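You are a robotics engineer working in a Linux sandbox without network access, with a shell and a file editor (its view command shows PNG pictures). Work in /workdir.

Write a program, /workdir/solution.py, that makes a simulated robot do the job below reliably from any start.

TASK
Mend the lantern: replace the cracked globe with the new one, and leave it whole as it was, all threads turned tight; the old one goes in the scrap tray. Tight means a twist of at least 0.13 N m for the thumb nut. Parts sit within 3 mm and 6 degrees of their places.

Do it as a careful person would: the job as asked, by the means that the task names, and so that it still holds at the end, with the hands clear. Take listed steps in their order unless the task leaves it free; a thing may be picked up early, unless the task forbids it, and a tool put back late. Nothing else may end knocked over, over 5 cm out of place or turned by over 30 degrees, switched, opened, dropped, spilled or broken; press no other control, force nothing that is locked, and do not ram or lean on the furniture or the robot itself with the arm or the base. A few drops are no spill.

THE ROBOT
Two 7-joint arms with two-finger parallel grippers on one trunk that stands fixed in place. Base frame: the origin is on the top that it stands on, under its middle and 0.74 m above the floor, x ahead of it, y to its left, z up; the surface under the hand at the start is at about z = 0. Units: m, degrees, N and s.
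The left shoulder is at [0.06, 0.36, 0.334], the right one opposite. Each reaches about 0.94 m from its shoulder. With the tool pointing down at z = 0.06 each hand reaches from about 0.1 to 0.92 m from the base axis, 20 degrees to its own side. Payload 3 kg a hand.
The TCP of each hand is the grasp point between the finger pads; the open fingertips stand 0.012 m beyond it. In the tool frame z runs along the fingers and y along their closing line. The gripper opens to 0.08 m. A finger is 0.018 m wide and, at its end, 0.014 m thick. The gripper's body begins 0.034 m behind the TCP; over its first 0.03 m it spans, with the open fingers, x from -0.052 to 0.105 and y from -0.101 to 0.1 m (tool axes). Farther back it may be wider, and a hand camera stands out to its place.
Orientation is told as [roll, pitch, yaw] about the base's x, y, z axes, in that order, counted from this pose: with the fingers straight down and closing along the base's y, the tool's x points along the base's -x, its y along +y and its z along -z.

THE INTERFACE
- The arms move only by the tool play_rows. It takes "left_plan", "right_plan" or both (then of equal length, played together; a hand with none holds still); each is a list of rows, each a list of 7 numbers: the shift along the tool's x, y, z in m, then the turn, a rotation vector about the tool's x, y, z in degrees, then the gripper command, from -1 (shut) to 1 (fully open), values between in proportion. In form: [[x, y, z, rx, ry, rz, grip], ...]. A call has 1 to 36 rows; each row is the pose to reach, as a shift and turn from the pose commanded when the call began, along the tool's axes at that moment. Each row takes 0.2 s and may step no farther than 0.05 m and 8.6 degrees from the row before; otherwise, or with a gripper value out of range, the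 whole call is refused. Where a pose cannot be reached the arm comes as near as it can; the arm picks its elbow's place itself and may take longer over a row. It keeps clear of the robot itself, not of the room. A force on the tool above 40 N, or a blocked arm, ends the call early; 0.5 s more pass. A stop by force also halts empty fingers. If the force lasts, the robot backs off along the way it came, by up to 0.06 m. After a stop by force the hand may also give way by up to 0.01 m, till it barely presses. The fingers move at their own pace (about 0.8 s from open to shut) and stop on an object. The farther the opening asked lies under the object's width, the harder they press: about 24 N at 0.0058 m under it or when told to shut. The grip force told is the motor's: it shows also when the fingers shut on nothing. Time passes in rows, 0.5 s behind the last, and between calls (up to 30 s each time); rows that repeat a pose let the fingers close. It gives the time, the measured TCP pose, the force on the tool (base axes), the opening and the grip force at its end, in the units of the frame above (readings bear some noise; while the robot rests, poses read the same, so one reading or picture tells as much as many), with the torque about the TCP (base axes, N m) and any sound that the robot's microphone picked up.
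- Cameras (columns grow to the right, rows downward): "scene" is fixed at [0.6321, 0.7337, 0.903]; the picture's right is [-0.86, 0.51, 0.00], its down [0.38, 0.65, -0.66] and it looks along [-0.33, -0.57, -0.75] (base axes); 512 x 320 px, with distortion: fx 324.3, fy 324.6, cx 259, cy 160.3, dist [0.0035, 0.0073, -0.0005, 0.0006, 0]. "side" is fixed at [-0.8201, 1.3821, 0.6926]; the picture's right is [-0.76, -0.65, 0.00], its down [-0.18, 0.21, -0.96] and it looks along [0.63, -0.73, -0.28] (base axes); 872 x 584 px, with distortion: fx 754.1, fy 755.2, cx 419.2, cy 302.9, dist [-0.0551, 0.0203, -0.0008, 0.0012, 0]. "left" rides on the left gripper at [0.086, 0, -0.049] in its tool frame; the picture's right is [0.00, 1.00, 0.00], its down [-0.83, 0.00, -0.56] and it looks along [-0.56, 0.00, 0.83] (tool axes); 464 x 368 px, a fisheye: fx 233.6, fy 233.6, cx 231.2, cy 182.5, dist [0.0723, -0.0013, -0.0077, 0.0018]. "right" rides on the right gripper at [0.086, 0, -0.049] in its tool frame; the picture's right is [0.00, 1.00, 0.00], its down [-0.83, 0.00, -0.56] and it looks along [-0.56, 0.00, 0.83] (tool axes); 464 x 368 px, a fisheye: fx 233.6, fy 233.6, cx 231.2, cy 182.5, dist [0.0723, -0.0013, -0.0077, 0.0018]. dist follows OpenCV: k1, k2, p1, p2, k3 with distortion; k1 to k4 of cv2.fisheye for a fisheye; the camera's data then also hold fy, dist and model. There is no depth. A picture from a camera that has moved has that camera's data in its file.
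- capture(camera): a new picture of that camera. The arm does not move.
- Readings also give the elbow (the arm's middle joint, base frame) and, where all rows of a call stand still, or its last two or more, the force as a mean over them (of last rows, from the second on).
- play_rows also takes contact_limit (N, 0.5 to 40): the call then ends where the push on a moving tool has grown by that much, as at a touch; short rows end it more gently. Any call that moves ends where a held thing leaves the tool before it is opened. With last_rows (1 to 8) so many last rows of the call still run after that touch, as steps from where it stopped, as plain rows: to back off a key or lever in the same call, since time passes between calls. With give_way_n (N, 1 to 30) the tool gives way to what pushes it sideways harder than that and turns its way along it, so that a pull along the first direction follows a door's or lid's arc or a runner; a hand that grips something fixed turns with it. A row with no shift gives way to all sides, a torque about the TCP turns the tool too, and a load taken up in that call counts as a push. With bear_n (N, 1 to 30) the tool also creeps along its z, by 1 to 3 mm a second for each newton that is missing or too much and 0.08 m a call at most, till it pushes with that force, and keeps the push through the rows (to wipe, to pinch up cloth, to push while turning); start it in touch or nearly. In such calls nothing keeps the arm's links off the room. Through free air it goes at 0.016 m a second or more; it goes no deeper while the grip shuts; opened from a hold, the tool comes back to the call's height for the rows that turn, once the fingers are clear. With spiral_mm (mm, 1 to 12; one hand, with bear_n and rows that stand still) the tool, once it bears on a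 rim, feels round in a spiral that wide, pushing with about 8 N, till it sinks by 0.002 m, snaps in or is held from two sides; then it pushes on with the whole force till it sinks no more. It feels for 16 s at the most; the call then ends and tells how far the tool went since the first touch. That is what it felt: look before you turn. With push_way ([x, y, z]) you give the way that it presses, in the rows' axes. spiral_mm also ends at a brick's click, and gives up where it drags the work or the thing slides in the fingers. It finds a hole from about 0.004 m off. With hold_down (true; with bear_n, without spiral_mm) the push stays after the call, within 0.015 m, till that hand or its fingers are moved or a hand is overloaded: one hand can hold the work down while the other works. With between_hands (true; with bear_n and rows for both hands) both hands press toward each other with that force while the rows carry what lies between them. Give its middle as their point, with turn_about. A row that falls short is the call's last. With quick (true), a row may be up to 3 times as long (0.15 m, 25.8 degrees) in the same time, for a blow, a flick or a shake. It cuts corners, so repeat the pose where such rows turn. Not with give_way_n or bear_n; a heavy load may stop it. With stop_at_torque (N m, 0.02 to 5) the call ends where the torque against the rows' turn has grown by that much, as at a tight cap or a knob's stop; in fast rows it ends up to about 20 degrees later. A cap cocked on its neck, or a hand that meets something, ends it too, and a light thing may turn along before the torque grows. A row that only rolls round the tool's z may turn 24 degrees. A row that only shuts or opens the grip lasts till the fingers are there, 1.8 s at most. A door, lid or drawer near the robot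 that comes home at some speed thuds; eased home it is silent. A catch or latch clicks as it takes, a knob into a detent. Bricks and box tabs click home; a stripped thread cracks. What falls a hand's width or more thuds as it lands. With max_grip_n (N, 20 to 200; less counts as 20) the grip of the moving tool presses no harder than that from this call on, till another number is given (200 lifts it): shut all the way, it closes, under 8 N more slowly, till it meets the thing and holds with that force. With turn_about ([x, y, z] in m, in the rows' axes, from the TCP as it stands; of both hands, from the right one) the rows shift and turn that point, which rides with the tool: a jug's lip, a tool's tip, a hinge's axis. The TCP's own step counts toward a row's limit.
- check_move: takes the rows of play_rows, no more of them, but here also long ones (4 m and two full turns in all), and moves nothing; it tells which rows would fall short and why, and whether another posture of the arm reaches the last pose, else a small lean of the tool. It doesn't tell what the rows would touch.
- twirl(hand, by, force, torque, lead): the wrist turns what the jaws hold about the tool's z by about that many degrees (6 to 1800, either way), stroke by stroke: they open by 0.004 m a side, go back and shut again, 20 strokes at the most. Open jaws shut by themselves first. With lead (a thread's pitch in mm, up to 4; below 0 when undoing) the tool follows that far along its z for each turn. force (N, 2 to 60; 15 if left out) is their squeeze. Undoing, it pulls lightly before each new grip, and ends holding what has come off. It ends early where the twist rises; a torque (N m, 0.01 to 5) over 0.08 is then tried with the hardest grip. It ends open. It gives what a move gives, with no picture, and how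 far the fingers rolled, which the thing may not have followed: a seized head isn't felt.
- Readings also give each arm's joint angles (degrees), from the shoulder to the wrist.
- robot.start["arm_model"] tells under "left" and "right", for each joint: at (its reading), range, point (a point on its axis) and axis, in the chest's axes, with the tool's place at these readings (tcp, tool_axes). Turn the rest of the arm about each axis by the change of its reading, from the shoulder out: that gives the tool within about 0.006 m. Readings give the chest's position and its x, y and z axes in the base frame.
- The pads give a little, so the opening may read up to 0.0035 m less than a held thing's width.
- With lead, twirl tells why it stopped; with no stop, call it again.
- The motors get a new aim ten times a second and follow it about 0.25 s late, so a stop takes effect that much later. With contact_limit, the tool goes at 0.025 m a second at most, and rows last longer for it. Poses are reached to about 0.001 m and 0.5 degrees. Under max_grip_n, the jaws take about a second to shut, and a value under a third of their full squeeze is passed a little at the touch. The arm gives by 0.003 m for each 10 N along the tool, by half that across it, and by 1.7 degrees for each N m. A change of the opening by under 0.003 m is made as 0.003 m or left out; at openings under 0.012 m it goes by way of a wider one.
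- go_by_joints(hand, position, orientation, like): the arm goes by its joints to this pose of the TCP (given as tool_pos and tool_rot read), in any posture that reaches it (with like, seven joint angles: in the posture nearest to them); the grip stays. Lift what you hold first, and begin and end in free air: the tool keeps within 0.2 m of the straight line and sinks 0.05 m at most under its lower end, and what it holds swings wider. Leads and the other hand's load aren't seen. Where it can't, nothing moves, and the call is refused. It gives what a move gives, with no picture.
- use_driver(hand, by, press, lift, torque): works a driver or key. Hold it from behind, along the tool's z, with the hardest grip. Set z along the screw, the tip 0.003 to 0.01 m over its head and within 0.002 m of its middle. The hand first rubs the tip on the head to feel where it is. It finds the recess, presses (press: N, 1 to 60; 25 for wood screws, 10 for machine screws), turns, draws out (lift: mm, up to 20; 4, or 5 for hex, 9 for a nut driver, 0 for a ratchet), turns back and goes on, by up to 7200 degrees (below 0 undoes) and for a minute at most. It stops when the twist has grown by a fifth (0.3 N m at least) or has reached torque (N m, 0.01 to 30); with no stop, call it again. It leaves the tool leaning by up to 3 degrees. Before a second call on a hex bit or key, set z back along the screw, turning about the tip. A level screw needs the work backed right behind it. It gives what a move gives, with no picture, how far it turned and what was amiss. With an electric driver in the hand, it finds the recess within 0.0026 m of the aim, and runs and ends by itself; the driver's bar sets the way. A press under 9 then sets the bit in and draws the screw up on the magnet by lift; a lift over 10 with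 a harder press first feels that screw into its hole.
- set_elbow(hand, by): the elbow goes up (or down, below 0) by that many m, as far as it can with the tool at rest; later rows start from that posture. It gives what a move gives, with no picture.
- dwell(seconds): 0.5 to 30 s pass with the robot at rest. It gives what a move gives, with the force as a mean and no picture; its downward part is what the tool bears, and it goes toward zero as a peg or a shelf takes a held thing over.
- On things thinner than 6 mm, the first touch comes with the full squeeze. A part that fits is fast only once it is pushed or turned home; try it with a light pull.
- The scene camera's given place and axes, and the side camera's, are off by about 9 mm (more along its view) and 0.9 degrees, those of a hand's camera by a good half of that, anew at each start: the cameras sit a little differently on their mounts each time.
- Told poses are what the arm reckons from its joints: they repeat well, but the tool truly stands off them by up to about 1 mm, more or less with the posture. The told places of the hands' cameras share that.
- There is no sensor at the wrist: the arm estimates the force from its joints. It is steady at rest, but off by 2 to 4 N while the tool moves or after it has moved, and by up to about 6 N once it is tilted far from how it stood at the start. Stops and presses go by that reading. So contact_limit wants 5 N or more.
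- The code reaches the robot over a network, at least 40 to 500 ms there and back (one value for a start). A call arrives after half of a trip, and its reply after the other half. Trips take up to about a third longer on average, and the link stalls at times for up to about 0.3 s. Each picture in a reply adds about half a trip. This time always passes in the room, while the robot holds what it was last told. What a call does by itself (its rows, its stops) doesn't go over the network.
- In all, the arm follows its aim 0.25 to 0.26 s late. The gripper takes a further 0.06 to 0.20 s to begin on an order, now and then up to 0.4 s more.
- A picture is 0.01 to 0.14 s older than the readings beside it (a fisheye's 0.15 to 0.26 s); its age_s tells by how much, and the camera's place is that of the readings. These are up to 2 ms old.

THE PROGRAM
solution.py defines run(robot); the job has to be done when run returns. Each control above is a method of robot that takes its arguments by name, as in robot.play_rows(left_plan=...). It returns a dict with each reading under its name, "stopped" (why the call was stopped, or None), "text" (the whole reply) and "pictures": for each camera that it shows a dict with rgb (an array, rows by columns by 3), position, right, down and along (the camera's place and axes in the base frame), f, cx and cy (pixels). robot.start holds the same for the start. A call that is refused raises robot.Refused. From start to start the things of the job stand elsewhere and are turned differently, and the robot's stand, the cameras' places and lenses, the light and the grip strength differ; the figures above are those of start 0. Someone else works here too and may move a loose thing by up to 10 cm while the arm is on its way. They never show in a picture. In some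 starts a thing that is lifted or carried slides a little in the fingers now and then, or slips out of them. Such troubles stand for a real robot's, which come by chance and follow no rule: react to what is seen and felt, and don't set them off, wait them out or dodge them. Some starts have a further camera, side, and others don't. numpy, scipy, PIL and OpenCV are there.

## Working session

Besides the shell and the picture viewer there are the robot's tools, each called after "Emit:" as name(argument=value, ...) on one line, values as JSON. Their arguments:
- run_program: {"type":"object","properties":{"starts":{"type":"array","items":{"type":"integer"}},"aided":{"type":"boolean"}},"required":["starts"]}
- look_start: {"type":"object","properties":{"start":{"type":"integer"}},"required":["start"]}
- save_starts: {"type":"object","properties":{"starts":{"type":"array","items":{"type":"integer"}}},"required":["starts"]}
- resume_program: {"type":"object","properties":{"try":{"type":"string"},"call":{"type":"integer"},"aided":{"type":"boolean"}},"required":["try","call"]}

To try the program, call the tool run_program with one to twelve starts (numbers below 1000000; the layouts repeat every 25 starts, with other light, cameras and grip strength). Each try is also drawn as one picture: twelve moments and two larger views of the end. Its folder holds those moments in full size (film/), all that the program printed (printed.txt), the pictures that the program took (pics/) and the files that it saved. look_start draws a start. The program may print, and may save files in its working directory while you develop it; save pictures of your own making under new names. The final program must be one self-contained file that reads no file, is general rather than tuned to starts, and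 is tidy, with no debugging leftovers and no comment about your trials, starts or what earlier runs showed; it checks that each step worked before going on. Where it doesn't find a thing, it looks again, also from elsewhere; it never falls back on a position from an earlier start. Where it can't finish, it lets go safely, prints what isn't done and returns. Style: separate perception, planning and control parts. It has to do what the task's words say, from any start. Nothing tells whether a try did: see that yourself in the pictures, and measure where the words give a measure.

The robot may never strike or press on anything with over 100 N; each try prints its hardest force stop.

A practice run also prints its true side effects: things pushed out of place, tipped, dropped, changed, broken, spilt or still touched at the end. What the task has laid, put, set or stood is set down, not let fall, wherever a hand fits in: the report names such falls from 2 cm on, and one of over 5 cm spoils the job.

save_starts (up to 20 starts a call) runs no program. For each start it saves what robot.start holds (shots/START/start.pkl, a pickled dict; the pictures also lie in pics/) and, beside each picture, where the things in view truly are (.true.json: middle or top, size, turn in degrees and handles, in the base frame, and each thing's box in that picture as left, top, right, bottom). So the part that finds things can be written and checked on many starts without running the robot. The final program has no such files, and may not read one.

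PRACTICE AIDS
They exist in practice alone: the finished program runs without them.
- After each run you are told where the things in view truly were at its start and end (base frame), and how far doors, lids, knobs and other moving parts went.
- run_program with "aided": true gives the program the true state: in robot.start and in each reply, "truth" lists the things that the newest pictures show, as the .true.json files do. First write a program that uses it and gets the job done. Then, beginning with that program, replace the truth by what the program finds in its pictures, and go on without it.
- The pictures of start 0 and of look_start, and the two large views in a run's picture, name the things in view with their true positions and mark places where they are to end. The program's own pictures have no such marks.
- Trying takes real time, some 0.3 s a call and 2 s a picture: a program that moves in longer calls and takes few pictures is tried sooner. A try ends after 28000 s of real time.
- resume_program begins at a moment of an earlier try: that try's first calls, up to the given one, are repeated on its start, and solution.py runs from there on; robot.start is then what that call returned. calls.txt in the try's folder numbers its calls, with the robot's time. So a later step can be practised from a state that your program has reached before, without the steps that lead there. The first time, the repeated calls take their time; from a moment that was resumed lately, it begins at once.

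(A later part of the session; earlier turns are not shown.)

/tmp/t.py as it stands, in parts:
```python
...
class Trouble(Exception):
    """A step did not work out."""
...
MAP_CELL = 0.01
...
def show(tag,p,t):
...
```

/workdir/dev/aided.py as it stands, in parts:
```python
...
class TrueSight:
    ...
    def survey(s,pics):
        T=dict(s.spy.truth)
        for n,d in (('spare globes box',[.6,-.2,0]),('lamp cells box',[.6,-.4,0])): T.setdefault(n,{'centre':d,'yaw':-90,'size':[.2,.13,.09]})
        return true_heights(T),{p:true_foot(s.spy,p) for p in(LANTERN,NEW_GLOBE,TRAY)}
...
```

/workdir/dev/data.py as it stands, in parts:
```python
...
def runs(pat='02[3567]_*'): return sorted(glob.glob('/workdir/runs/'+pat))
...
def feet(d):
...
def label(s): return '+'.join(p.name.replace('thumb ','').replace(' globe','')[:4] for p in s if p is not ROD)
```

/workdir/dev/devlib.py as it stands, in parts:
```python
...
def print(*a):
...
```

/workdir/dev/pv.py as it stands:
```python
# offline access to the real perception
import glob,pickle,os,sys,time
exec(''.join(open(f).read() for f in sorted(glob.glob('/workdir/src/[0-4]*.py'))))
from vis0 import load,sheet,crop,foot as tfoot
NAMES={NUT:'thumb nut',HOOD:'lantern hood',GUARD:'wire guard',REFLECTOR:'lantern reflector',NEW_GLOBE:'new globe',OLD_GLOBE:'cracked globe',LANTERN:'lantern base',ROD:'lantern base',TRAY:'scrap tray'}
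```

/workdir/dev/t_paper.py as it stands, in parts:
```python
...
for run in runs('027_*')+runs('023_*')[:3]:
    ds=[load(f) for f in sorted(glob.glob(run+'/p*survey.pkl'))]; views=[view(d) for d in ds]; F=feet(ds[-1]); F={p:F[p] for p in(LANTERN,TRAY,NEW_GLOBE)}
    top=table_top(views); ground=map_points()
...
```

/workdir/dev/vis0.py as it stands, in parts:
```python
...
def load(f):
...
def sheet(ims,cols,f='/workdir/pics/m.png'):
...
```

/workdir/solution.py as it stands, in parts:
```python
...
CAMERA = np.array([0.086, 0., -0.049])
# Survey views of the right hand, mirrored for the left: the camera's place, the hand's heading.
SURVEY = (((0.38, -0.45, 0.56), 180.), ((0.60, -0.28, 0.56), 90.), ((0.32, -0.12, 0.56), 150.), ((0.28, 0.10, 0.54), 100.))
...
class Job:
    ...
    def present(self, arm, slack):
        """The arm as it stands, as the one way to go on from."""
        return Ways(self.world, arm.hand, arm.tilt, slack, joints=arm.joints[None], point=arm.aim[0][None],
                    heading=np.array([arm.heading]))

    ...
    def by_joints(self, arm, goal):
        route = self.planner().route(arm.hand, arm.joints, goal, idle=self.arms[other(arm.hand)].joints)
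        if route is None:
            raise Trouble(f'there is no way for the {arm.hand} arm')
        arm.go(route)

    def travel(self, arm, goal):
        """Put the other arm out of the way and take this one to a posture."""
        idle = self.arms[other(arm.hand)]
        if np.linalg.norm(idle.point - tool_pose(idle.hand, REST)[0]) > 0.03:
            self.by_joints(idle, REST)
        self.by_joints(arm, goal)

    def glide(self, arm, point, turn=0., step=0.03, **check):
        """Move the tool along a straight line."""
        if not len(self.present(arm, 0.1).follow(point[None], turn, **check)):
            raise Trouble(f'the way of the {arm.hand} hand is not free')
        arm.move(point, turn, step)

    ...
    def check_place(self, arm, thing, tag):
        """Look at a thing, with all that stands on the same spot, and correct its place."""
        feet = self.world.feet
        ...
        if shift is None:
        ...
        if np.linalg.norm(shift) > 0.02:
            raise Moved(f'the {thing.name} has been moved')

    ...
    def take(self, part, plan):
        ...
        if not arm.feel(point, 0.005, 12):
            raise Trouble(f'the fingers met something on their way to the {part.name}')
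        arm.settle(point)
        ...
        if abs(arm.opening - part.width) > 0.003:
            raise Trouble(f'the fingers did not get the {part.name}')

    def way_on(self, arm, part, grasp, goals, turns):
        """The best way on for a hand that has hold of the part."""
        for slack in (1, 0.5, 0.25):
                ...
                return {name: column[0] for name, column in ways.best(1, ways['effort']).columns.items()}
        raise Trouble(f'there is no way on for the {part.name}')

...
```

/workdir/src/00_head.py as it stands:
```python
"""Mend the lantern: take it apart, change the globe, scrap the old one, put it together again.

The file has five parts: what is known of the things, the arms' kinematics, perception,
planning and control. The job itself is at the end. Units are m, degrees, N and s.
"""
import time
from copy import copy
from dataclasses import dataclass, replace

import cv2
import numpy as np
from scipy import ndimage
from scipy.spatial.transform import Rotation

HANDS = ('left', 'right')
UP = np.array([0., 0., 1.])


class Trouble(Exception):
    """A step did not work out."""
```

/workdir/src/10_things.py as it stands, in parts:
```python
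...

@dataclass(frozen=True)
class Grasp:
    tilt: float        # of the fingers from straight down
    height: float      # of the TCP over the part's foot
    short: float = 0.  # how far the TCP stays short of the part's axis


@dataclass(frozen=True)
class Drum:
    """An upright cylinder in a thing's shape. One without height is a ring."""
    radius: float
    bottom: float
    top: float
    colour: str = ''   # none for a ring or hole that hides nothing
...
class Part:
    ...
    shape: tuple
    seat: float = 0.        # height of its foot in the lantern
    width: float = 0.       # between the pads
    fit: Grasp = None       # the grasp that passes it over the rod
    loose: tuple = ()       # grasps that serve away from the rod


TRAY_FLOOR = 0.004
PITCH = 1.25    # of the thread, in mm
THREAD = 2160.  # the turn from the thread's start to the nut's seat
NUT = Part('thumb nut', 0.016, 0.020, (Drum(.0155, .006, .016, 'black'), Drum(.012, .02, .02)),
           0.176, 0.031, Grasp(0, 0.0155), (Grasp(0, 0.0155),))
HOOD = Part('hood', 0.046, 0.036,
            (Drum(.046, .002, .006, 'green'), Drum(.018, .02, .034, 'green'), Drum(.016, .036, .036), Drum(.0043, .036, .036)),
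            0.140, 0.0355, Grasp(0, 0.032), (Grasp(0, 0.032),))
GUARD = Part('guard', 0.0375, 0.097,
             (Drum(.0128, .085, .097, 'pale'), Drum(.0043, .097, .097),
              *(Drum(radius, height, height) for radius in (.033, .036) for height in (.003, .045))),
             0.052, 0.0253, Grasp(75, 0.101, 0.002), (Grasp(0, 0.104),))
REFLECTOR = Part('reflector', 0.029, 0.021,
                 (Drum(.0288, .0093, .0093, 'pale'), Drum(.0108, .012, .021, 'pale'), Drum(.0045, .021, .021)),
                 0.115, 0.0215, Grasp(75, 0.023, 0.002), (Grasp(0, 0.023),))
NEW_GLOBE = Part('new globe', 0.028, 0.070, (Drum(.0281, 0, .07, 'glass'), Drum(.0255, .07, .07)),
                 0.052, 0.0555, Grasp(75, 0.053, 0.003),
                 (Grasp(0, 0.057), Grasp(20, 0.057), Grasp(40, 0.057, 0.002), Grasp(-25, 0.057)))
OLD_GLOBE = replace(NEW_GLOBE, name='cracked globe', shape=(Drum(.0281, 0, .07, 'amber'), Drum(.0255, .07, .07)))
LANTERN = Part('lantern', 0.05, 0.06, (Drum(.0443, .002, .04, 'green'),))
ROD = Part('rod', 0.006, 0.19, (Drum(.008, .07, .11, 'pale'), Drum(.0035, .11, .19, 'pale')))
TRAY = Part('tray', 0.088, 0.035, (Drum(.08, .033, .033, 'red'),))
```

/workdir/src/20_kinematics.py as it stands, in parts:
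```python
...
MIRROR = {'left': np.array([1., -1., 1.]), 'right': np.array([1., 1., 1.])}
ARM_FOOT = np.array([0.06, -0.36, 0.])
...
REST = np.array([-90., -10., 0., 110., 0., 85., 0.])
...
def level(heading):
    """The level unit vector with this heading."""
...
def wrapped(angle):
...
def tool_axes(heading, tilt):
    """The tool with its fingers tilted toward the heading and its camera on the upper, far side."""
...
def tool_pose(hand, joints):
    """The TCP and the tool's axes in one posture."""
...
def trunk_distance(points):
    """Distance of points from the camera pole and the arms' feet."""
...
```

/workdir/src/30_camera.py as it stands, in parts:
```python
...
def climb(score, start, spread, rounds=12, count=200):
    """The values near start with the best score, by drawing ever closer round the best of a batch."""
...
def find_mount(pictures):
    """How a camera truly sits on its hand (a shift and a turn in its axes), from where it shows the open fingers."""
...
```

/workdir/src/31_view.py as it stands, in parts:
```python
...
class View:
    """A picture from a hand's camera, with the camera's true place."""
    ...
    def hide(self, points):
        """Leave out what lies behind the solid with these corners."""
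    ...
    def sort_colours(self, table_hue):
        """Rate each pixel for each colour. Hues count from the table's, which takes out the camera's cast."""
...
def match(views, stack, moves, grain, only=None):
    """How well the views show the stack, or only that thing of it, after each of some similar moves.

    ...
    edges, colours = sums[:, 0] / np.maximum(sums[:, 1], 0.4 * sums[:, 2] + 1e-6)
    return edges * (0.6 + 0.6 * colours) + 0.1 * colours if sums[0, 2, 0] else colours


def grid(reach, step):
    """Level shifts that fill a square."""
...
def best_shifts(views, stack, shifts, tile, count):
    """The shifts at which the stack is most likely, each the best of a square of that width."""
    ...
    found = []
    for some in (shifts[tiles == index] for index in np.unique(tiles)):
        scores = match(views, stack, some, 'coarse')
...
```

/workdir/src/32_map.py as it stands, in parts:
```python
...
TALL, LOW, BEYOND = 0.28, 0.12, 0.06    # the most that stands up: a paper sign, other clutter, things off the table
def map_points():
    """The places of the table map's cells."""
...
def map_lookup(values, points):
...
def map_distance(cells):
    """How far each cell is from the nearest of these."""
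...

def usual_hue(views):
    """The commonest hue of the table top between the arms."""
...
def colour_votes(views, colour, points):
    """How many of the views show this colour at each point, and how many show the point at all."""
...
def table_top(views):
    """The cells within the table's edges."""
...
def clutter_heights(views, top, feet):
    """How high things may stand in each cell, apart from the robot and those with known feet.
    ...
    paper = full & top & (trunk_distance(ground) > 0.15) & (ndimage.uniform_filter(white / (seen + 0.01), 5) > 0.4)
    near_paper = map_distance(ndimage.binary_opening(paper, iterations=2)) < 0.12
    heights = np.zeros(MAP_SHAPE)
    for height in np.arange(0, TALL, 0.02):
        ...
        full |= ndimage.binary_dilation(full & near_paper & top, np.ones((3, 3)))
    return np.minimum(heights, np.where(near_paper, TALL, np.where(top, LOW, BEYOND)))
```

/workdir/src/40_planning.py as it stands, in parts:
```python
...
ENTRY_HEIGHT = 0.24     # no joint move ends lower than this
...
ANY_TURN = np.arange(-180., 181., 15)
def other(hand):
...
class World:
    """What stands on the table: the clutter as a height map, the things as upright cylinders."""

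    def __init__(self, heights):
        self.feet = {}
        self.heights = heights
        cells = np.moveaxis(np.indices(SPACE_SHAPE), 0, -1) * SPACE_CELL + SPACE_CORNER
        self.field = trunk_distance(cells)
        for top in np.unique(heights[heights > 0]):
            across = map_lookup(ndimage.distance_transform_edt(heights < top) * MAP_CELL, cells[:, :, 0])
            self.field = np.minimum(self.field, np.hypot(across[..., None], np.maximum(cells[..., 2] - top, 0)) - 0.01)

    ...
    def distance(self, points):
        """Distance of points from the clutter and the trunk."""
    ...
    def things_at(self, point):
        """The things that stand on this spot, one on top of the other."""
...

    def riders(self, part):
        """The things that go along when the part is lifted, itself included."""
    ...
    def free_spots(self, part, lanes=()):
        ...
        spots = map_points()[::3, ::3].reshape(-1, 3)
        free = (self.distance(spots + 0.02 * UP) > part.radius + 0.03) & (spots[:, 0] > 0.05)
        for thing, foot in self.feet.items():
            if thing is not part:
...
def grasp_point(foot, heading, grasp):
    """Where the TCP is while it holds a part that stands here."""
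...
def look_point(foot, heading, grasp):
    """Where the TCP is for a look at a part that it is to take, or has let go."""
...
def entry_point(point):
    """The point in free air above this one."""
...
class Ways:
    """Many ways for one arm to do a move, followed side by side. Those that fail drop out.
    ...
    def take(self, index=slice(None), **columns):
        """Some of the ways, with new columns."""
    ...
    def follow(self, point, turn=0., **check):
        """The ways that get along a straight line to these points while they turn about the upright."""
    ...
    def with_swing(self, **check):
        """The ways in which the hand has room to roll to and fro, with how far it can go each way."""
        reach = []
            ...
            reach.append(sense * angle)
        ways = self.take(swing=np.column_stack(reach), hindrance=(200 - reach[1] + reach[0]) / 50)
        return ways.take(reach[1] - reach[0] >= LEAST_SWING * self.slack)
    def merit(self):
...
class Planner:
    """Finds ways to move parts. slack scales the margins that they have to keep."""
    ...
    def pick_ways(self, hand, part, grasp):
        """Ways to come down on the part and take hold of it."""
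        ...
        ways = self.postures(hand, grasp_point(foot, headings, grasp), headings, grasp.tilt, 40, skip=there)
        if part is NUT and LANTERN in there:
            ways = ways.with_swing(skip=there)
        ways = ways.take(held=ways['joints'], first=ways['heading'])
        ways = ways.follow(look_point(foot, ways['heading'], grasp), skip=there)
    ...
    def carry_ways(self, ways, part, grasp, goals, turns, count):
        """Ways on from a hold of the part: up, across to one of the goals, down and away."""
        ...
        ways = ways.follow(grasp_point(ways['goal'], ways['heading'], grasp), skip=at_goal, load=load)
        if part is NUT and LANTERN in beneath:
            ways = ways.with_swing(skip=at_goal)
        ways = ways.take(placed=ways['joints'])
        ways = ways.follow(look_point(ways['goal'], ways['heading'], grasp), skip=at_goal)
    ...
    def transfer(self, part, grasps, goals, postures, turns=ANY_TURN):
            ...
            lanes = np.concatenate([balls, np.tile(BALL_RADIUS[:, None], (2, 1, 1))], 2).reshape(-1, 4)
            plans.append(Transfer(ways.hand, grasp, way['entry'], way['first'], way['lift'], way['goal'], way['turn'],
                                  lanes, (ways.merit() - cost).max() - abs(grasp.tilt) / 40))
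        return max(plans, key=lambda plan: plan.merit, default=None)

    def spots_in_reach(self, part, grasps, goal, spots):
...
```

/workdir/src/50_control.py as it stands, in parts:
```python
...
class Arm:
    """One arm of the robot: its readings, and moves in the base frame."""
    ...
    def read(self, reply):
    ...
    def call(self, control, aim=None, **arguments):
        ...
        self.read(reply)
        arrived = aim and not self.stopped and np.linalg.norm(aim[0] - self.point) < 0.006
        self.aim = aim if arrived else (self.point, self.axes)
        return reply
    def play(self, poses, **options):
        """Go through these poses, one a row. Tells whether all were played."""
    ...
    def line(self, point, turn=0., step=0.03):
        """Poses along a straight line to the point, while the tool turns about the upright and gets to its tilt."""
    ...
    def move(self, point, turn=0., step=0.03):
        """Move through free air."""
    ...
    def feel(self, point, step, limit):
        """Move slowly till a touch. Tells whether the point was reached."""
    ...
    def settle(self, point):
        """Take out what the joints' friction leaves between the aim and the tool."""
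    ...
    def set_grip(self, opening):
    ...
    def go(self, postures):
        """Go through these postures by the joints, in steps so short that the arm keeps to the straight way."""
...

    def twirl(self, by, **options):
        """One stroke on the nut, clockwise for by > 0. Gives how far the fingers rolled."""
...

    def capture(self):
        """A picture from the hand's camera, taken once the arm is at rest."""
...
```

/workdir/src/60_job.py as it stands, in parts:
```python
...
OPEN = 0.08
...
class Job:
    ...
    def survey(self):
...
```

```bash
cd /workdir && mkdir -p old && cp -r src old/src_ctx3 && python3 - <<'EOF'
import re
def sub(f,a,b,n=1):
    s=open(f).read(); assert a in s,(f,a); open(f,'w').write(s.replace(a,b) if n==0 else s.replace(a,b,n))
# map
sub('src/32_map.py','''def usual_hue(views):''','''def patches(cells, least):
    """The cells that lie in patches of at least so many."""
    labels = ndimage.label(cells)[0]
    return cells & (np.bincount(labels.ravel())[labels] >= least)


def usual_hue(views):''')
sub('src/32_map.py','''    near_paper = map_distance(ndimage.binary_opening(paper, iterations=2)) < 0.12
''','''    near_paper = map_distance(patches(ndimage.binary_opening(paper, iterations=2), 200)) < 0.12
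''')
sub('src/32_map.py','''    return np.minimum(heights, np.where(near_paper, TALL, np.where(top, LOW, BEYOND)))
''','''    heights = np.minimum(heights, np.where(near_paper, TALL, np.where(top, LOW, BEYOND)))
    return np.maximum(heights, np.minimum(ndimage.maximum_filter(heights, 3), 0.04))
''')
sub('src/31_view.py',"+ 0.1 * colours if sums[0, 2, 0] else colours\n","+ 0.1 * colours if sums[0, 2, 0] else colours - 0.25\n")
EOF
cat > src/33_sight.py <<'EOF'
# ---------------------------------------------------------------- perception: finding things

FOUND = {'fine': 0.35, 'coarse': 0.27}    # least match of a stack, from near and from afar
SHOWN = 0.38                              # least match of its uppermost part
HOLD_SPREAD = np.array([0.002, 0.002, 0.008, 0.12])   # of a held part: ahead, aside, up, lean in radians


def shifted(stack, shift):
    return {thing: foot + shift for thing, foot in stack.items()}


class Sight:
    """Finds things in the pictures of the hands' cameras. A stack gives the feet of things that stand on one spot."""

    def __init__(self, pictures):
        """pictures holds, for each hand, some pictures of the table that were taken with open fingers."""
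        self.mounts = {hand: find_mount(some) for hand, some in pictures.items()}
        self.hues = {hand: usual_hue([View(picture, self.mounts[hand], OPEN) for picture in some])
                     for hand, some in pictures.items()}

    def view(self, hand, picture, opening=OPEN):
        view = View(picture, self.mounts[hand], opening)
        view.sort_colours(self.hues[hand])
        return view

    @staticmethod
    def find(views, stack, shifts, others=(), grain='fine'):
        """The shift, near one of those given, at which the views show the stack; or None.

        others lists things with their feet, where the stack cannot be.
        """
        for thing, foot in others:
            room = thing.radius + 0.01 if thing is not TRAY else 0
            shifts = shifts[np.linalg.norm((next(iter(stack.values())) + shifts - foot)[:, :2], axis=1) >= room]
        best, least = None, FOUND[grain]
        for start in best_shifts(views, stack, shifts, 0.04 if grain == 'fine' else 0.1, 4):
            shift = climb(lambda moves: match(views, stack, moves, grain) - 0.01 * np.square((moves - start)[:, 2] / 0.002),
                          start, [0.002, 0.002, 0.001], 8, 80)
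            score = match(views, stack, shift[None], grain)[0]
            if score > least:
                best, least = shift, score
        return best

    def search(self, views, stack, area, others):
        """The level shift that takes a stack from the origin to where it stands in this area of the map; or None."""
        bare, seen = colour_votes(views, 'table', map_points())
        area = area & ndimage.binary_dilation(bare < 0.7 * seen, iterations=2)
        shifts = grid(0.9, 0.005) + [0.3, 0, 0]
        shift = self.find(views, stack, shifts[map_lookup(np.float32(area), shifts) > 0.5], others, 'coarse')
        return None if shift is None else shift * LEVEL

    @staticmethod
    def shows(view, stack, part):
        """Whether this part of the stack is there."""
        return match([view], stack, np.zeros((1, 3)), 'fine', part)[0] > SHOWN

    @staticmethod
    def hold(view, stack):
        """How a stack sits in the fingers: its shift from these feet, and its lean about the tool's y."""
        aside = view.tool_axes[:, 1]
        basis = np.zeros((4, 6))
        basis[:3, :3], basis[3, 3:] = (np.cross(UP, aside), aside, UP), aside * (NUT not in stack)

        def score(values, grain='fine'):
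            return match([view], stack, values @ basis, grain) - 0.01 * np.square(values / HOLD_SPREAD).sum(1)

        ticks = [-0.003, 0, 0.003], [0.], np.arange(-0.02, 0.005, 0.002), np.radians(np.arange(-18, 19, 6))
        values = np.stack(np.meshgrid(*ticks), -1).reshape(-1, 4)
        values = climb(score, values[score(values, 'coarse').argmax()], [0.0012, 0.001, 0.0015, 0.04], 10, 120)
        return (values @ basis)[:3], np.degrees(values[3]) * (NUT not in stack)


EOF
python3 - <<'EOF'
def sub(f,a,b,n=1):
    s=open(f).read(); assert a in s,(f,a); open(f,'w').write(s.replace(a,b) if n==0 else s.replace(a,b,n))
sub('/workdir/src/00_head.py',"UP = np.array([0., 0., 1.])\n","UP = np.array([0., 0., 1.])\nLEVEL = np.array([1., 1., 0.])    # takes the height out of a shift\nOPEN = 0.08                       # the fingers' full opening\n")
sub('/workdir/src/31_view.py',"    for some in (shifts[tiles == index] for index in np.unique(tiles)):","    for some in (shifts[tiles == index] for index in np.unique(tiles)):")
EOF
cd dev && cat > t_map.py <<'EOF'
from data import *
ims=[]; MAPS={}
for run in runs('027_*')+runs('023_*')[:3]+runs('026_*'):
    ds=[load(f) for f in sorted(glob.glob(run+'/p*survey.pkl'))]; F=feet(ds[-1]); t=time.time()
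    S=Sight({h:[d['pic'] for d in ds if d['hand']==h] for h in HANDS}); vs=[S.view(d['hand'],d['pic']) for d in ds]
    top=table_top(vs); P=map_points(); found={}; msg=''
    for p,s in((LANTERN,(LANTERN,ROD,OLD_GLOBE,REFLECTOR,GUARD,HOOD,NUT)),(TRAY,(TRAY,)),(NEW_GLOBE,(NEW_GLOBE,))):
        s={q:(q.seat if p is LANTERN else 0)*UP for q in s}
        b=S.search(vs,s,top,found.items()); found[p]=b
        msg+=f' {p.name[:4]} {((b-F[p])[:2]*1e3).round()} {match(vs,s,b[None],"coarse")[0]:.2f}'
    Hh=clutter_heights(vs,top,found); print(run[-11:],msg,round(time.time()-t,1),flush=True); MAPS[int(run.split('start')[1])]=(Hh,top)
    im=cv2.applyColorMap(np.uint8(Hh/.28*255),cv2.COLORMAP_VIRIDIS); im[trunk_distance(P)<0.005]=255
    for p,f in found.items(): im[np.linalg.norm(P-f,axis=-1)<p.radius]=(0,0,255)
    for n in('leaflet','spare globes box','lamp cells box'):
        t=ds[-1]['truth'].get(n)
        if t:
            a=np.radians(t['yaw']); d=P[...,:2]-t['centre'][:2]; u=d@[np.cos(a),np.sin(a)]; v=d@[-np.sin(a),np.cos(a)]; m=(abs(u)<t['size'][0]/2)&(abs(v)<t['size'][1]/2); im[m&~ndimage.binary_erosion(m)]=(255,0,255)
    im=cv2.resize(im[::-1,::-1],None,fx=2,fy=2,interpolation=0); cv2.putText(im,run[-11:],(3,14),0,.5,(0,0,255)); ims.append(im)
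sheet(ims,4); pickle.dump(MAPS,open('maps.pkl','wb'))
EOF
python3 t_map.py
```

```text
/027_start1  lant [ 2. -1.] 0.45 tray [ 2. -2.] 0.62 new  [-0. -1.] 0.43 12.5
027_start10  lant [-1. -2.] 0.44 tray [-1. -2.] 0.64 new  [-3. -3.] 0.42 10.4
027_start11  lant [1. 1.] 0.46 tray [3. 1.] 0.61 new  [-1. -0.] 0.45 10.0
027_start12  lant [ 1. -0.] 0.42 tray [4. 2.] 0.63 new  [-0.  1.] 0.45 10.0
027_start13  lant [-1. -1.] 0.42 tray [-1. -2.] 0.67 new  [-3.  0.] 0.50 11.2
027_start14  lant [-1. -1.] 0.44 tray [ 0. -1.] 0.64 new  [-3. -0.] 0.49 11.5
027_start15  lant [ 1. -0.] 0.37 tray [4. 2.] 0.71 new  [-1.  1.] 0.54 11.0
/027_start5  lant [-0. -1.] 0.48 tray [3. 3.] 0.67 new  [-1.  1.] 0.55 10.0
/027_start6  lant [ 1. -1.] 0.46 tray [3. 2.] 0.67 new  [ 0. -1.] 0.42 11.5
/027_start7  lant [ 1. -2.] 0.44 tray [ 0. -3.] 0.64 new  [ 2. -3.] 0.47 10.9
/027_start8  lant [-2. -0.] 0.36 tray [-1. -0.] 0.65 new  [-2.  1.] 0.49 11.7
/027_start9  lant [-1. -2.] 0.40 tray [-1.  1.] 0.65 new  [-2. -2.] 0.44 12.0
/023_start0  lant [1. 1.] 0.43 tray [3. 3.] 0.64 new  [0. 2.] 0.52 12.6
/023_start2  lant [ 1. -1.] 0.43 tray [4. 2.] 0.64 new  [ 0. -2.] 0.42 10.6
/023_start3  lant [-1. -1.] 0.44 tray [1. 1.] 0.71 new  [-3. -1.] 0.45 11.9
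/026_start4  lant [-1. -2.] 0.42 tray [-0. -2.] 0.63 new  [-1. -1.] 0.47 11.6
```

View /workdir/pics/m.png

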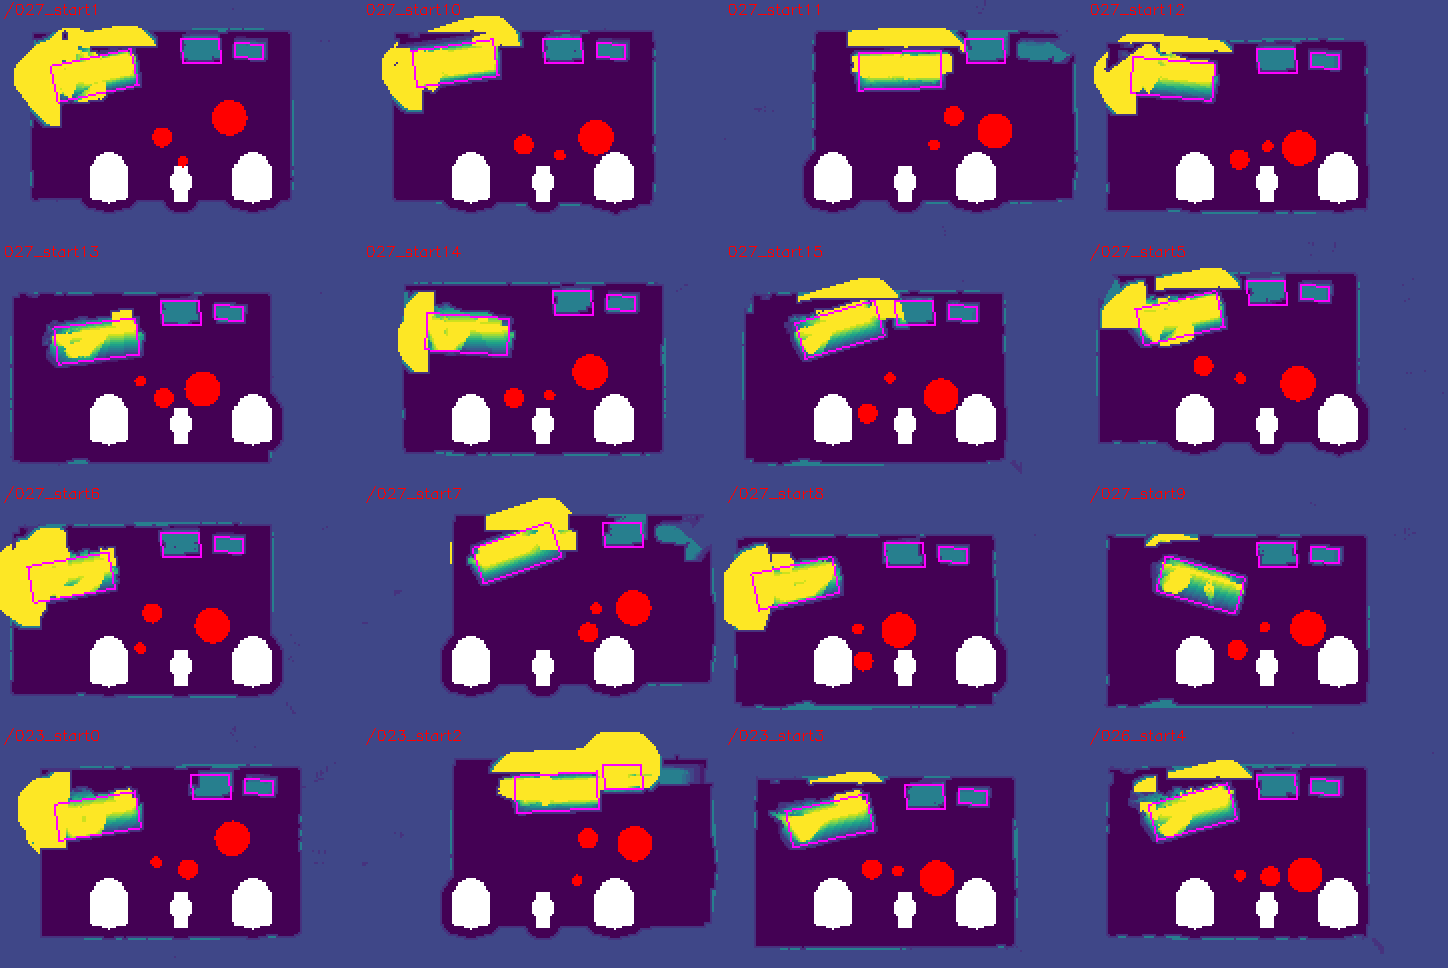

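```bash
cd /workdir && python3 - <<'EOF'
def sub(f,a,b,n=1):
    s=open(f).read(); assert a in s,(f,a); open(f,'w').write(s.replace(a,b) if n==0 else s.replace(a,b,n))
f='src/10_things.py'
sub(f,"    seat: float = 0.        # height of its foot in the lantern\n","    seat: float = 0.        # height of its foot in the lantern\n    meets: float = 0.       # and where, on its way down, it first needs to be in line\n")
sub(f,"0.176, 0.031, Grasp(0, 0.0155), (Grasp(0, 0.0155),))","0.176, 0.19, 0.031, Grasp(0, 0.0155), tilted(0.0155))")
sub(f,"0.140, 0.0355, Grasp(0, 0.032), (Grasp(0, 0.032),))","0.140, 0.183, 0.0355, Grasp(0, 0.032), tilted(0.033))")
sub(f,"0.052, 0.0253, Grasp(75, 0.101, 0.002), (Grasp(0, 0.104),))","0.052, 0.106, 0.0253, Grasp(75, 0.101, 0.002), tilted(0.104))")
sub(f,"0.115, 0.0215, Grasp(75, 0.023, 0.002), (Grasp(0, 0.023),))","0.115, 0.19, 0.0215, Grasp(75, 0.023, 0.002), (Grasp(0, 0.023),))")
sub(f,"""0.052, 0.0555, Grasp(75, 0.053, 0.003),
                 (Grasp(0, 0.057), Grasp(20, 0.057), Grasp(40, 0.057, 0.002), Grasp(-25, 0.057)))""","""0.052, 0.062, 0.0555, Grasp(75, 0.053, 0.003), tilted(0.057))""")
sub(f,"TRAY_FLOOR = 0.004\n",'''def tilted(height):
    """Grasps from above, the straightest first."""
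    return tuple(Grasp(tilt, height, 0.002 * (tilt > 30)) for tilt in (0, 20, -25, 40))


TRAY_FLOOR = 0.004
''')
sub(f,"PITCH = 1.25    # of the thread, in mm\n","LEAD = 0.00125 / 360    # how far the nut rises for each degree\n")
sub(f,"THREAD = 2160.  # the turn","THREAD = 2160.          # the turn")
s=open(f).read()
s=s.rstrip('\n')+"\nWHOLE = (LANTERN, ROD, OLD_GLOBE, REFLECTOR, GUARD, HOOD, NUT)    # the lantern as it is found\n\n\n"
open(f,'w').write(s)

f='src/40_planning.py'
sub(f,'''    def __init__(self, heights):
        self.feet = {}
        self.heights = heights
''','''    def __init__(self, heights, top):
        self.feet = {}
        self.inside = map_distance(~top)
        self.bare = top & (heights == 0)
''')
sub(f,"ndimage.distance_transform_edt(heights < top) * MAP_CELL, cells[:, :, 0])\n            self.field = np.minimum(self.field, np.hypot(across[..., None], np.maximum(cells[..., 2] - top, 0)) - 0.01)",
      "map_distance(heights >= height), cells[:, :, 0])\n            self.field = np.minimum(self.field, np.hypot(across[..., None], np.maximum(cells[..., 2] - height, 0)) - 0.01)")
sub(f,"for top in np.unique(heights[heights > 0]):","for height in np.unique(heights[heights > 0]):")
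sub(f,'''    def riders(self, part):''','''    def stack(self, thing):
        """The feet of all that stands on the same spot as this thing."""
        return {part: self.feet[part] for part in self.things_at(self.feet[thing])}

    def others(self, things):
        """The other things, with their feet."""
        return [(thing, foot) for thing, foot in self.feet.items() if thing not in things]

    def riders(self, part):''')
sub(f,'''        free = (self.distance(spots + 0.02 * UP) > part.radius + 0.03) & (spots[:, 0] > 0.05)
''','''        free = np.minimum(self.distance(spots + 0.02 * UP), map_lookup(self.inside, spots) - 0.02) > part.radius + 0.03
        free &= spots[:, 0] > 0.05
''')
sub(f,'''@dataclass
class Transfer:
    """How a part gets from where it is to its goal."""
    hand: str
    grasp: Grasp
    entry: np.ndarray     # the posture in which it begins
    heading: float        # of the fingers at the grasp
    lift: float           # height of the part's foot on the way
    goal: np.ndarray
    turn: float           # of the part on the way
    lanes: np.ndarray     # the room that the arm takes at both ends
    merit: float
''','''@dataclass
class Plan:
    """How a part is taken, and where it goes."""
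    hand: str
    grasp: Grasp
    entry: np.ndarray           # the posture in which the hand starts down
    heading: float              # of the fingers at the grasp
    merit: float
    goal: np.ndarray = None
    lanes: np.ndarray = None    # the room that the arm takes at both ends
''')
sub(f,'''        if part is NUT and LANTERN in there:
            ways = ways.with_swing(skip=there)
''','')
sub(f,'''        if part is NUT and LANTERN in beneath:
            ways = ways.with_swing(skip=at_goal)
''','')
sub(f,'''            plans.append(Transfer(ways.hand, grasp, way['entry'], way['first'], way['lift'], way['goal'], way['turn'],
                                  lanes, (ways.merit() - cost).max() - abs(grasp.tilt) / 40))
        return max(plans, key=lambda plan: plan.merit, default=None)
''','''            merit = (ways.merit() - cost).max() - abs(grasp.tilt) / 20
            plans.append(Plan(ways.hand, grasp, way['entry'], way['first'], merit, way['goal'], lanes))
        return max(plans, key=lambda plan: plan.merit, default=None)

    def turning(self):
        """The way to come down on the nut that leaves the most room to turn it, or None."""
        plans = []
        for hand in HANDS:
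            ways = self.pick_ways(hand, NUT, NUT.fit).with_swing(skip=self.world.stack(NUT)).best(1)
            if len(ways):
                plans.append(Plan(hand, NUT.fit, ways['entry'][0], ways['first'][0], ways.merit()[0]))
        return max(plans, key=lambda plan: plan.merit, default=None)
''')
sub(f,"ways = self.take(swing=np.column_stack(reach), hindrance=(200 - reach[1] + reach[0]) / 50)","ways = self.take(hindrance=(200 - reach[1] + reach[0]) / 50)")
sub(f,"The ways in which the hand has room to roll to and fro, with how far it can go each way.","The ways in which the hand has room to roll to and fro.")

f='src/50_control.py'
sub(f,'''        arrived = aim and not self.stopped and np.linalg.norm(aim[0] - self.point) < 0.006
''','''        arrived = (aim and not self.stopped and np.linalg.norm(aim[0] - self.point) < 0.006
                   and np.linalg.norm(aim[1] - self.axes) < 0.04)
''')
s=open(f).read()
a=s.index('    def twirl('); b=s.index('    def capture(')
s=s[:a]+'''    def roll(self, turn):
        """Turn the upright tool on the spot, in long steps."""
        point, axes = self.aim
        turns = np.linspace(0, turn, int(abs(turn) / 22) + 2)[1:]
        if not self.play([(point, axes @ Rotation.from_euler('z', -angle, degrees=True).as_matrix()) for angle in turns]):
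            raise Trouble(f'the {self.hand} hand could not turn: {self.stopped}')

    def seek_hole(self):
        """Bear down lightly and feel round till the held part sinks."""
        self.play([self.aim] * 3, bear_n=7, spiral_mm=5, push_way=(self.aim[1].T @ -UP).tolist())

'''+s[b:]
open(f,'w').write(s)
EOF
cat > src/60_job.py <<'EOF'
# ---------------------------------------------------------------- the job

# Views of the table for the right hand, mirrored for the left: the camera's place, the hand's heading.
SURVEY = (((0.38, -0.45, 0.56), 180.), ((0.60, -0.28, 0.56), 90.), ((0.32, -0.12, 0.56), 150.), ((0.28, 0.10, 0.54), 100.))
# Where a full hand may stop to see past its load: how far short of the goal, and how far to the side.
PREVIEWS = ((0.1, 0.07), (0.1, -0.07), (0.12, 0.), (0.06, 0.09), (0.06, -0.09), (0.07, 0.), (0., 0.1), (0., -0.1), (0., 0.))
SLACKS = (1., 0.5, 0.25)
AROUND = grid(0.132, 0.004)     # the shifts by which a thing may have been moved
OFF_THREAD = THREAD + 240
TIGHT = 0.13                    # N m
MOST_TROUBLES = 15


@dataclass
class Load:
    """What a hand carries."""
    arm: Arm
    part: Part
    grasp: Grasp
    stack: dict           # the feet of the part and its riders, from the part's foot
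    places: list          # where it came from and where it is to go

    def foot(self):
        """Where the part's foot is, if it has not slid."""
        return self.arm.point - grasp_point(0, self.arm.heading, self.grasp)


class Handler:
    """Looks at parts and moves them, and keeps track of where they are."""

    def __init__(self, robot):
        self.arms = {hand: Arm(robot, hand) for hand in HANDS}
        self.random = np.random.default_rng(0)
        unknown = np.all([np.linalg.norm(map_points() - ARM_FOOT * m, axis=-1) > 0.19 for m in MIRROR.values()], 0)
        self.world = World(TALL * unknown, unknown)
        self.sight = None
        self.load = None
        self.missing = []

    def planner(self, slack=1.):
        return Planner(self.world, self.random, slack)

    def postures(self):
        return {hand: arm.joints for hand, arm in self.arms.items()}

    def present(self, arm, slack):
        """The arm as it stands, as the one way to go on from."""
        return Ways(self.world, arm.hand, arm.tilt, slack, joints=arm.joints[None], point=arm.aim[0][None],
                    heading=np.array([arm.heading]))

    # Moves that keep clear of what is known

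    def by_joints(self, arm, goal):
        route = self.planner().route(arm.hand, arm.joints, goal, idle=self.arms[other(arm.hand)].joints)
        if route is None:
            raise Trouble(f'there is no way for the {arm.hand} arm')
        arm.go(route)

    def travel(self, arm, goal):
        """Put the other arm out of the way and take this one to a posture."""
        idle = self.arms[other(arm.hand)]
        if np.linalg.norm(idle.point - tool_pose(idle.hand, REST)[0]) > 0.03:
            self.by_joints(idle, REST)
        self.by_joints(arm, goal)

    def glide(self, arm, point, turn=0., step=0.03, **check):
        """Move the tool along a straight line."""
        if not len(self.present(arm, 0.05).follow(point[None], turn, **check)):
            raise Trouble(f'the way of the {arm.hand} hand is not free')
        arm.move(point, turn, step)

    def withdraw(self, arm):
        """Open the fingers and go up into free air."""
        if arm.opening < OPEN - 0.003:
            arm.set_grip(OPEN)
        rise = min(entry_point(arm.aim[0])[2] - arm.aim[0][2], 0.3) + 0.05 * (arm.aim[0][2] < ENTRY_HEIGHT - 0.01)
        if rise > 0.01:
            arm.feel(arm.aim[0] + 0.02 * UP, 0.005, 15)
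            arm.move(arm.aim[0] + (rise - 0.02) * UP, step=0.015)

    # Looking

    def picture_from(self, arm, points, headings, tilt):
        """A picture from one of these poses of the tool; None if the arm gets to none."""
        ways = self.planner().postures(arm.hand, points, headings, tilt, 200)
        for joints in ways.best(3, np.abs(ways['joints'] - arm.joints).max(1) / 40)['joints']:
            try:
                self.travel(arm, joints)
                return arm.capture()
            except Trouble as trouble:
                print(f'  {trouble}')
        return None

    def look_round(self, scatter):
        """Views of the whole table, from about the usual places."""
        pictures = {hand: [] for hand in HANDS}
        for hand in ('right', 'left'):
            for place, heading in SURVEY:
                heading *= MIRROR[hand][1]
                place = place * MIRROR[hand] + self.random.uniform(-scatter, scatter, 3) * LEVEL
                picture = self.picture_from(self.arms[hand], [place - tool_axes(heading, CAMERA_TILT) @ CAMERA], [heading], CAMERA_TILT)
                pictures[hand] += [picture] if picture else []
        if not all(pictures.values()):
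            raise Trouble('the hands cannot look over the table')
        self.sight = self.sight or Sight(pictures)
        return [self.sight.view(hand, picture) for hand, some in pictures.items() for picture in some]

    def survey(self):
        """Find the lantern, the tray and the new globe, and map all else."""
        for arm in self.arms.values():
            arm.move(np.append(arm.point[:2], 0.48))
        views = []
        for scatter in (0., 0.08, 0.15):
            views += self.look_round(scatter)
            top, feet = table_top(views), {}
            for stack in ({part: part.seat * UP for part in WHOLE}, {TRAY: 0 * UP}, {NEW_GLOBE: 0 * UP}):
                shift = self.sight.search(views, stack, top, feet.items())
                if shift is None:
                    print(f'  the {next(iter(stack)).name} is not to be seen')
                    break
                feet |= shifted(stack, shift)
            else:
                self.world = World(clutter_heights(views, top, feet), top)
                self.world.feet = feet
                return
        raise Trouble('not all things of the job are on the table')

    def look(self, arm):
        """A view from the hand, without what its load hides."""
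        view = self.sight.view(arm.hand, arm.capture(), arm.opening)
        if self.load:
            for part, foot in shifted(self.load.stack, self.load.foot()).items():
                view.hide(np.concatenate([foot + height * UP + (drum.radius + 0.002) * level(ANY_TURN)
                                          for drum in part.shape for height in (drum.bottom - 0.005, drum.top)]))
        return view

    def locate(self, view, thing, whole=True):
        """Correct the place of a thing and of all on the same spot. Gives those that the view does not show."""
        stack = self.world.stack(thing)
        shift = self.sight.find([view], stack, AROUND, self.world.others(stack))
        if shift is None:
            return list(stack)
        self.world.feet |= shifted(stack, shift * LEVEL)
        top = max(stack, key=lambda part: stack[part][2] + part.height * (part is not ROD))
        return [top] if whole and len(stack) > 1 and not self.sight.shows(view, shifted(stack, shift), top) else []

    def check_place(self, arm, thing, whole=True):
        """See that a thing is about where it should be, and correct its place."""
        before = self.world.feet[thing]
        self.missing = self.locate(self.look(arm), thing, whole)
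        if self.missing:
            raise Trouble(f'the {self.missing[0].name} is not to be seen')
        if np.linalg.norm(self.world.feet[thing] - before) > 0.02:
            raise Trouble(f'the {thing.name} has been moved')

    def seek(self):
        """Look for what is missing: first from above its last place, then all over the table."""
        feet, thing = self.world.feet, self.missing[0]
        headings = np.arange(0., 360., 30)
        points = np.tile(entry_point(feet[thing] + (thing.height + 0.1) * UP), (len(headings), 1))
        for arm in sorted(self.arms.values(), key=lambda arm: np.linalg.norm(arm.point - points[0])):
            picture = self.picture_from(arm, points, headings, 0.)
            if picture:
                self.missing = self.locate(self.sight.view(arm.hand, picture), thing)
                break
        missing, self.missing, views = self.missing, [], []
        stack = {part: (feet[part][2] - min(feet[lowest][2] for lowest in missing)) * UP for part in missing}
        for scatter in (0., 0.1) if missing else ():
            views += self.look_round(scatter)
            shift = self.sight.search(views, stack, self.world.bare, self.world.others(stack))
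            if shift is not None:
                feet |= shifted(stack, shift)
                return
        if missing:
            raise Trouble(f'the {missing[0].name} is nowhere to be seen')

    # Taking and placing

    def approach(self, part, plan):
        """Bring the open fingers round the part."""
        arm, grasp, feet = self.arms[plan.hand], plan.grasp, self.world.feet
        there = self.world.stack(part)
        self.travel(arm, plan.entry)
        if arm.point[2] > look_point(feet[part], plan.heading, grasp)[2] + 0.03:
            self.check_place(arm, part, whole=False)
            self.glide(arm, look_point(feet[part], plan.heading, grasp), skip=there)
        self.check_place(arm, part)
        point = grasp_point(feet[part], plan.heading, grasp)
        self.glide(arm, point + 0.4 * (look_point(feet[part], plan.heading, grasp) - point), skip=there)
        if not (arm.feel(point, 0.005, 12) or np.linalg.norm(arm.point - point) < 0.003):
            raise Trouble(f'the fingers met something on their way to the {part.name}')
        arm.settle(point)
        return arm

    @staticmethod
    def grip(arm, part):
        arm.set_grip(0)
        if abs(arm.opening - part.width) > 0.003:
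            raise Trouble(f'the fingers did not get the {part.name}')

    def way_on(self, arm, part, grasp, goals, turns):
        """The best way on for a hand that has hold of the part."""
        for slack in (*SLACKS, 0.1) if len(goals) else ():
            ways = self.planner(slack).carry_ways(self.present(arm, slack), part, grasp, np.array(goals), np.array(turns), 500)
            if len(ways):
                return {name: column[0] for name, column in ways.best(1, ways['effort']).columns.items()}
        raise Trouble(f'there is no way on for the {part.name}')

    def lift(self, arm, part, grasp, way):
        """Take up the part that the fingers hold."""
        feet = self.world.feet
        foot, there, way_out = feet[part], self.world.stack(part), self.world.way_out(part)
        self.load = Load(arm, part, grasp, {thing: feet.pop(thing) - foot for thing in self.world.riders(part)}, [foot, way['goal']])
        if way_out.any():
            self.glide(arm, arm.aim[0] + way_out, step=0.01, skip=there)
        if LANTERN in there:
            if not arm.feel(arm.aim[0] + 0.014 * UP, 0.005, 12):
                raise Trouble(f'the {part.name} does not come off: {arm.stopped}')
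            self.check_parted(arm)
        self.glide(arm, np.append(arm.aim[0][:2], way['lift'] + grasp.height), step=0.02, skip=there, load=(part, grasp))

    def check_parted(self, arm):
        """See that the lantern has stayed down as the part came up."""

    def preview(self, base, heading):
        """Look at what the load is to go on, from beside it. Each hand has its own small error, so it looks for itself."""
        arm, part, grasp = self.load.arm, self.load.part, self.load.grasp
        feet, check = self.world.feet, dict(load=(part, grasp))
        before = feet[base]
        over = grasp_point(np.append(before[:2], arm.aim[0][2] - grasp.height), heading, grasp)
        for back, aside in PREVIEWS[::-1 if part is NUT or base is TRAY else 1]:
            point, turn = over - back * level(heading) + aside * level(heading + 90), heading - arm.heading
            turn = self.load.turn + wrapped(turn - self.load.turn)
            if len(self.present(arm, 0.4).follow(point[None], turn, **check).follow(over[None], **check)):
                arm.move(point, turn)
                self.load.turn = 0.
                if not self.locate(self.look(arm), base, whole=False):
                    if np.linalg.norm(feet[base] - before) > 0.02:
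                        raise Trouble(f'the {base.name} has been moved')
                    return feet[base] - before
        raise Trouble(f'the {base.name} is not to be seen past the {part.name}')
EOF
```

```text
(no output)
```

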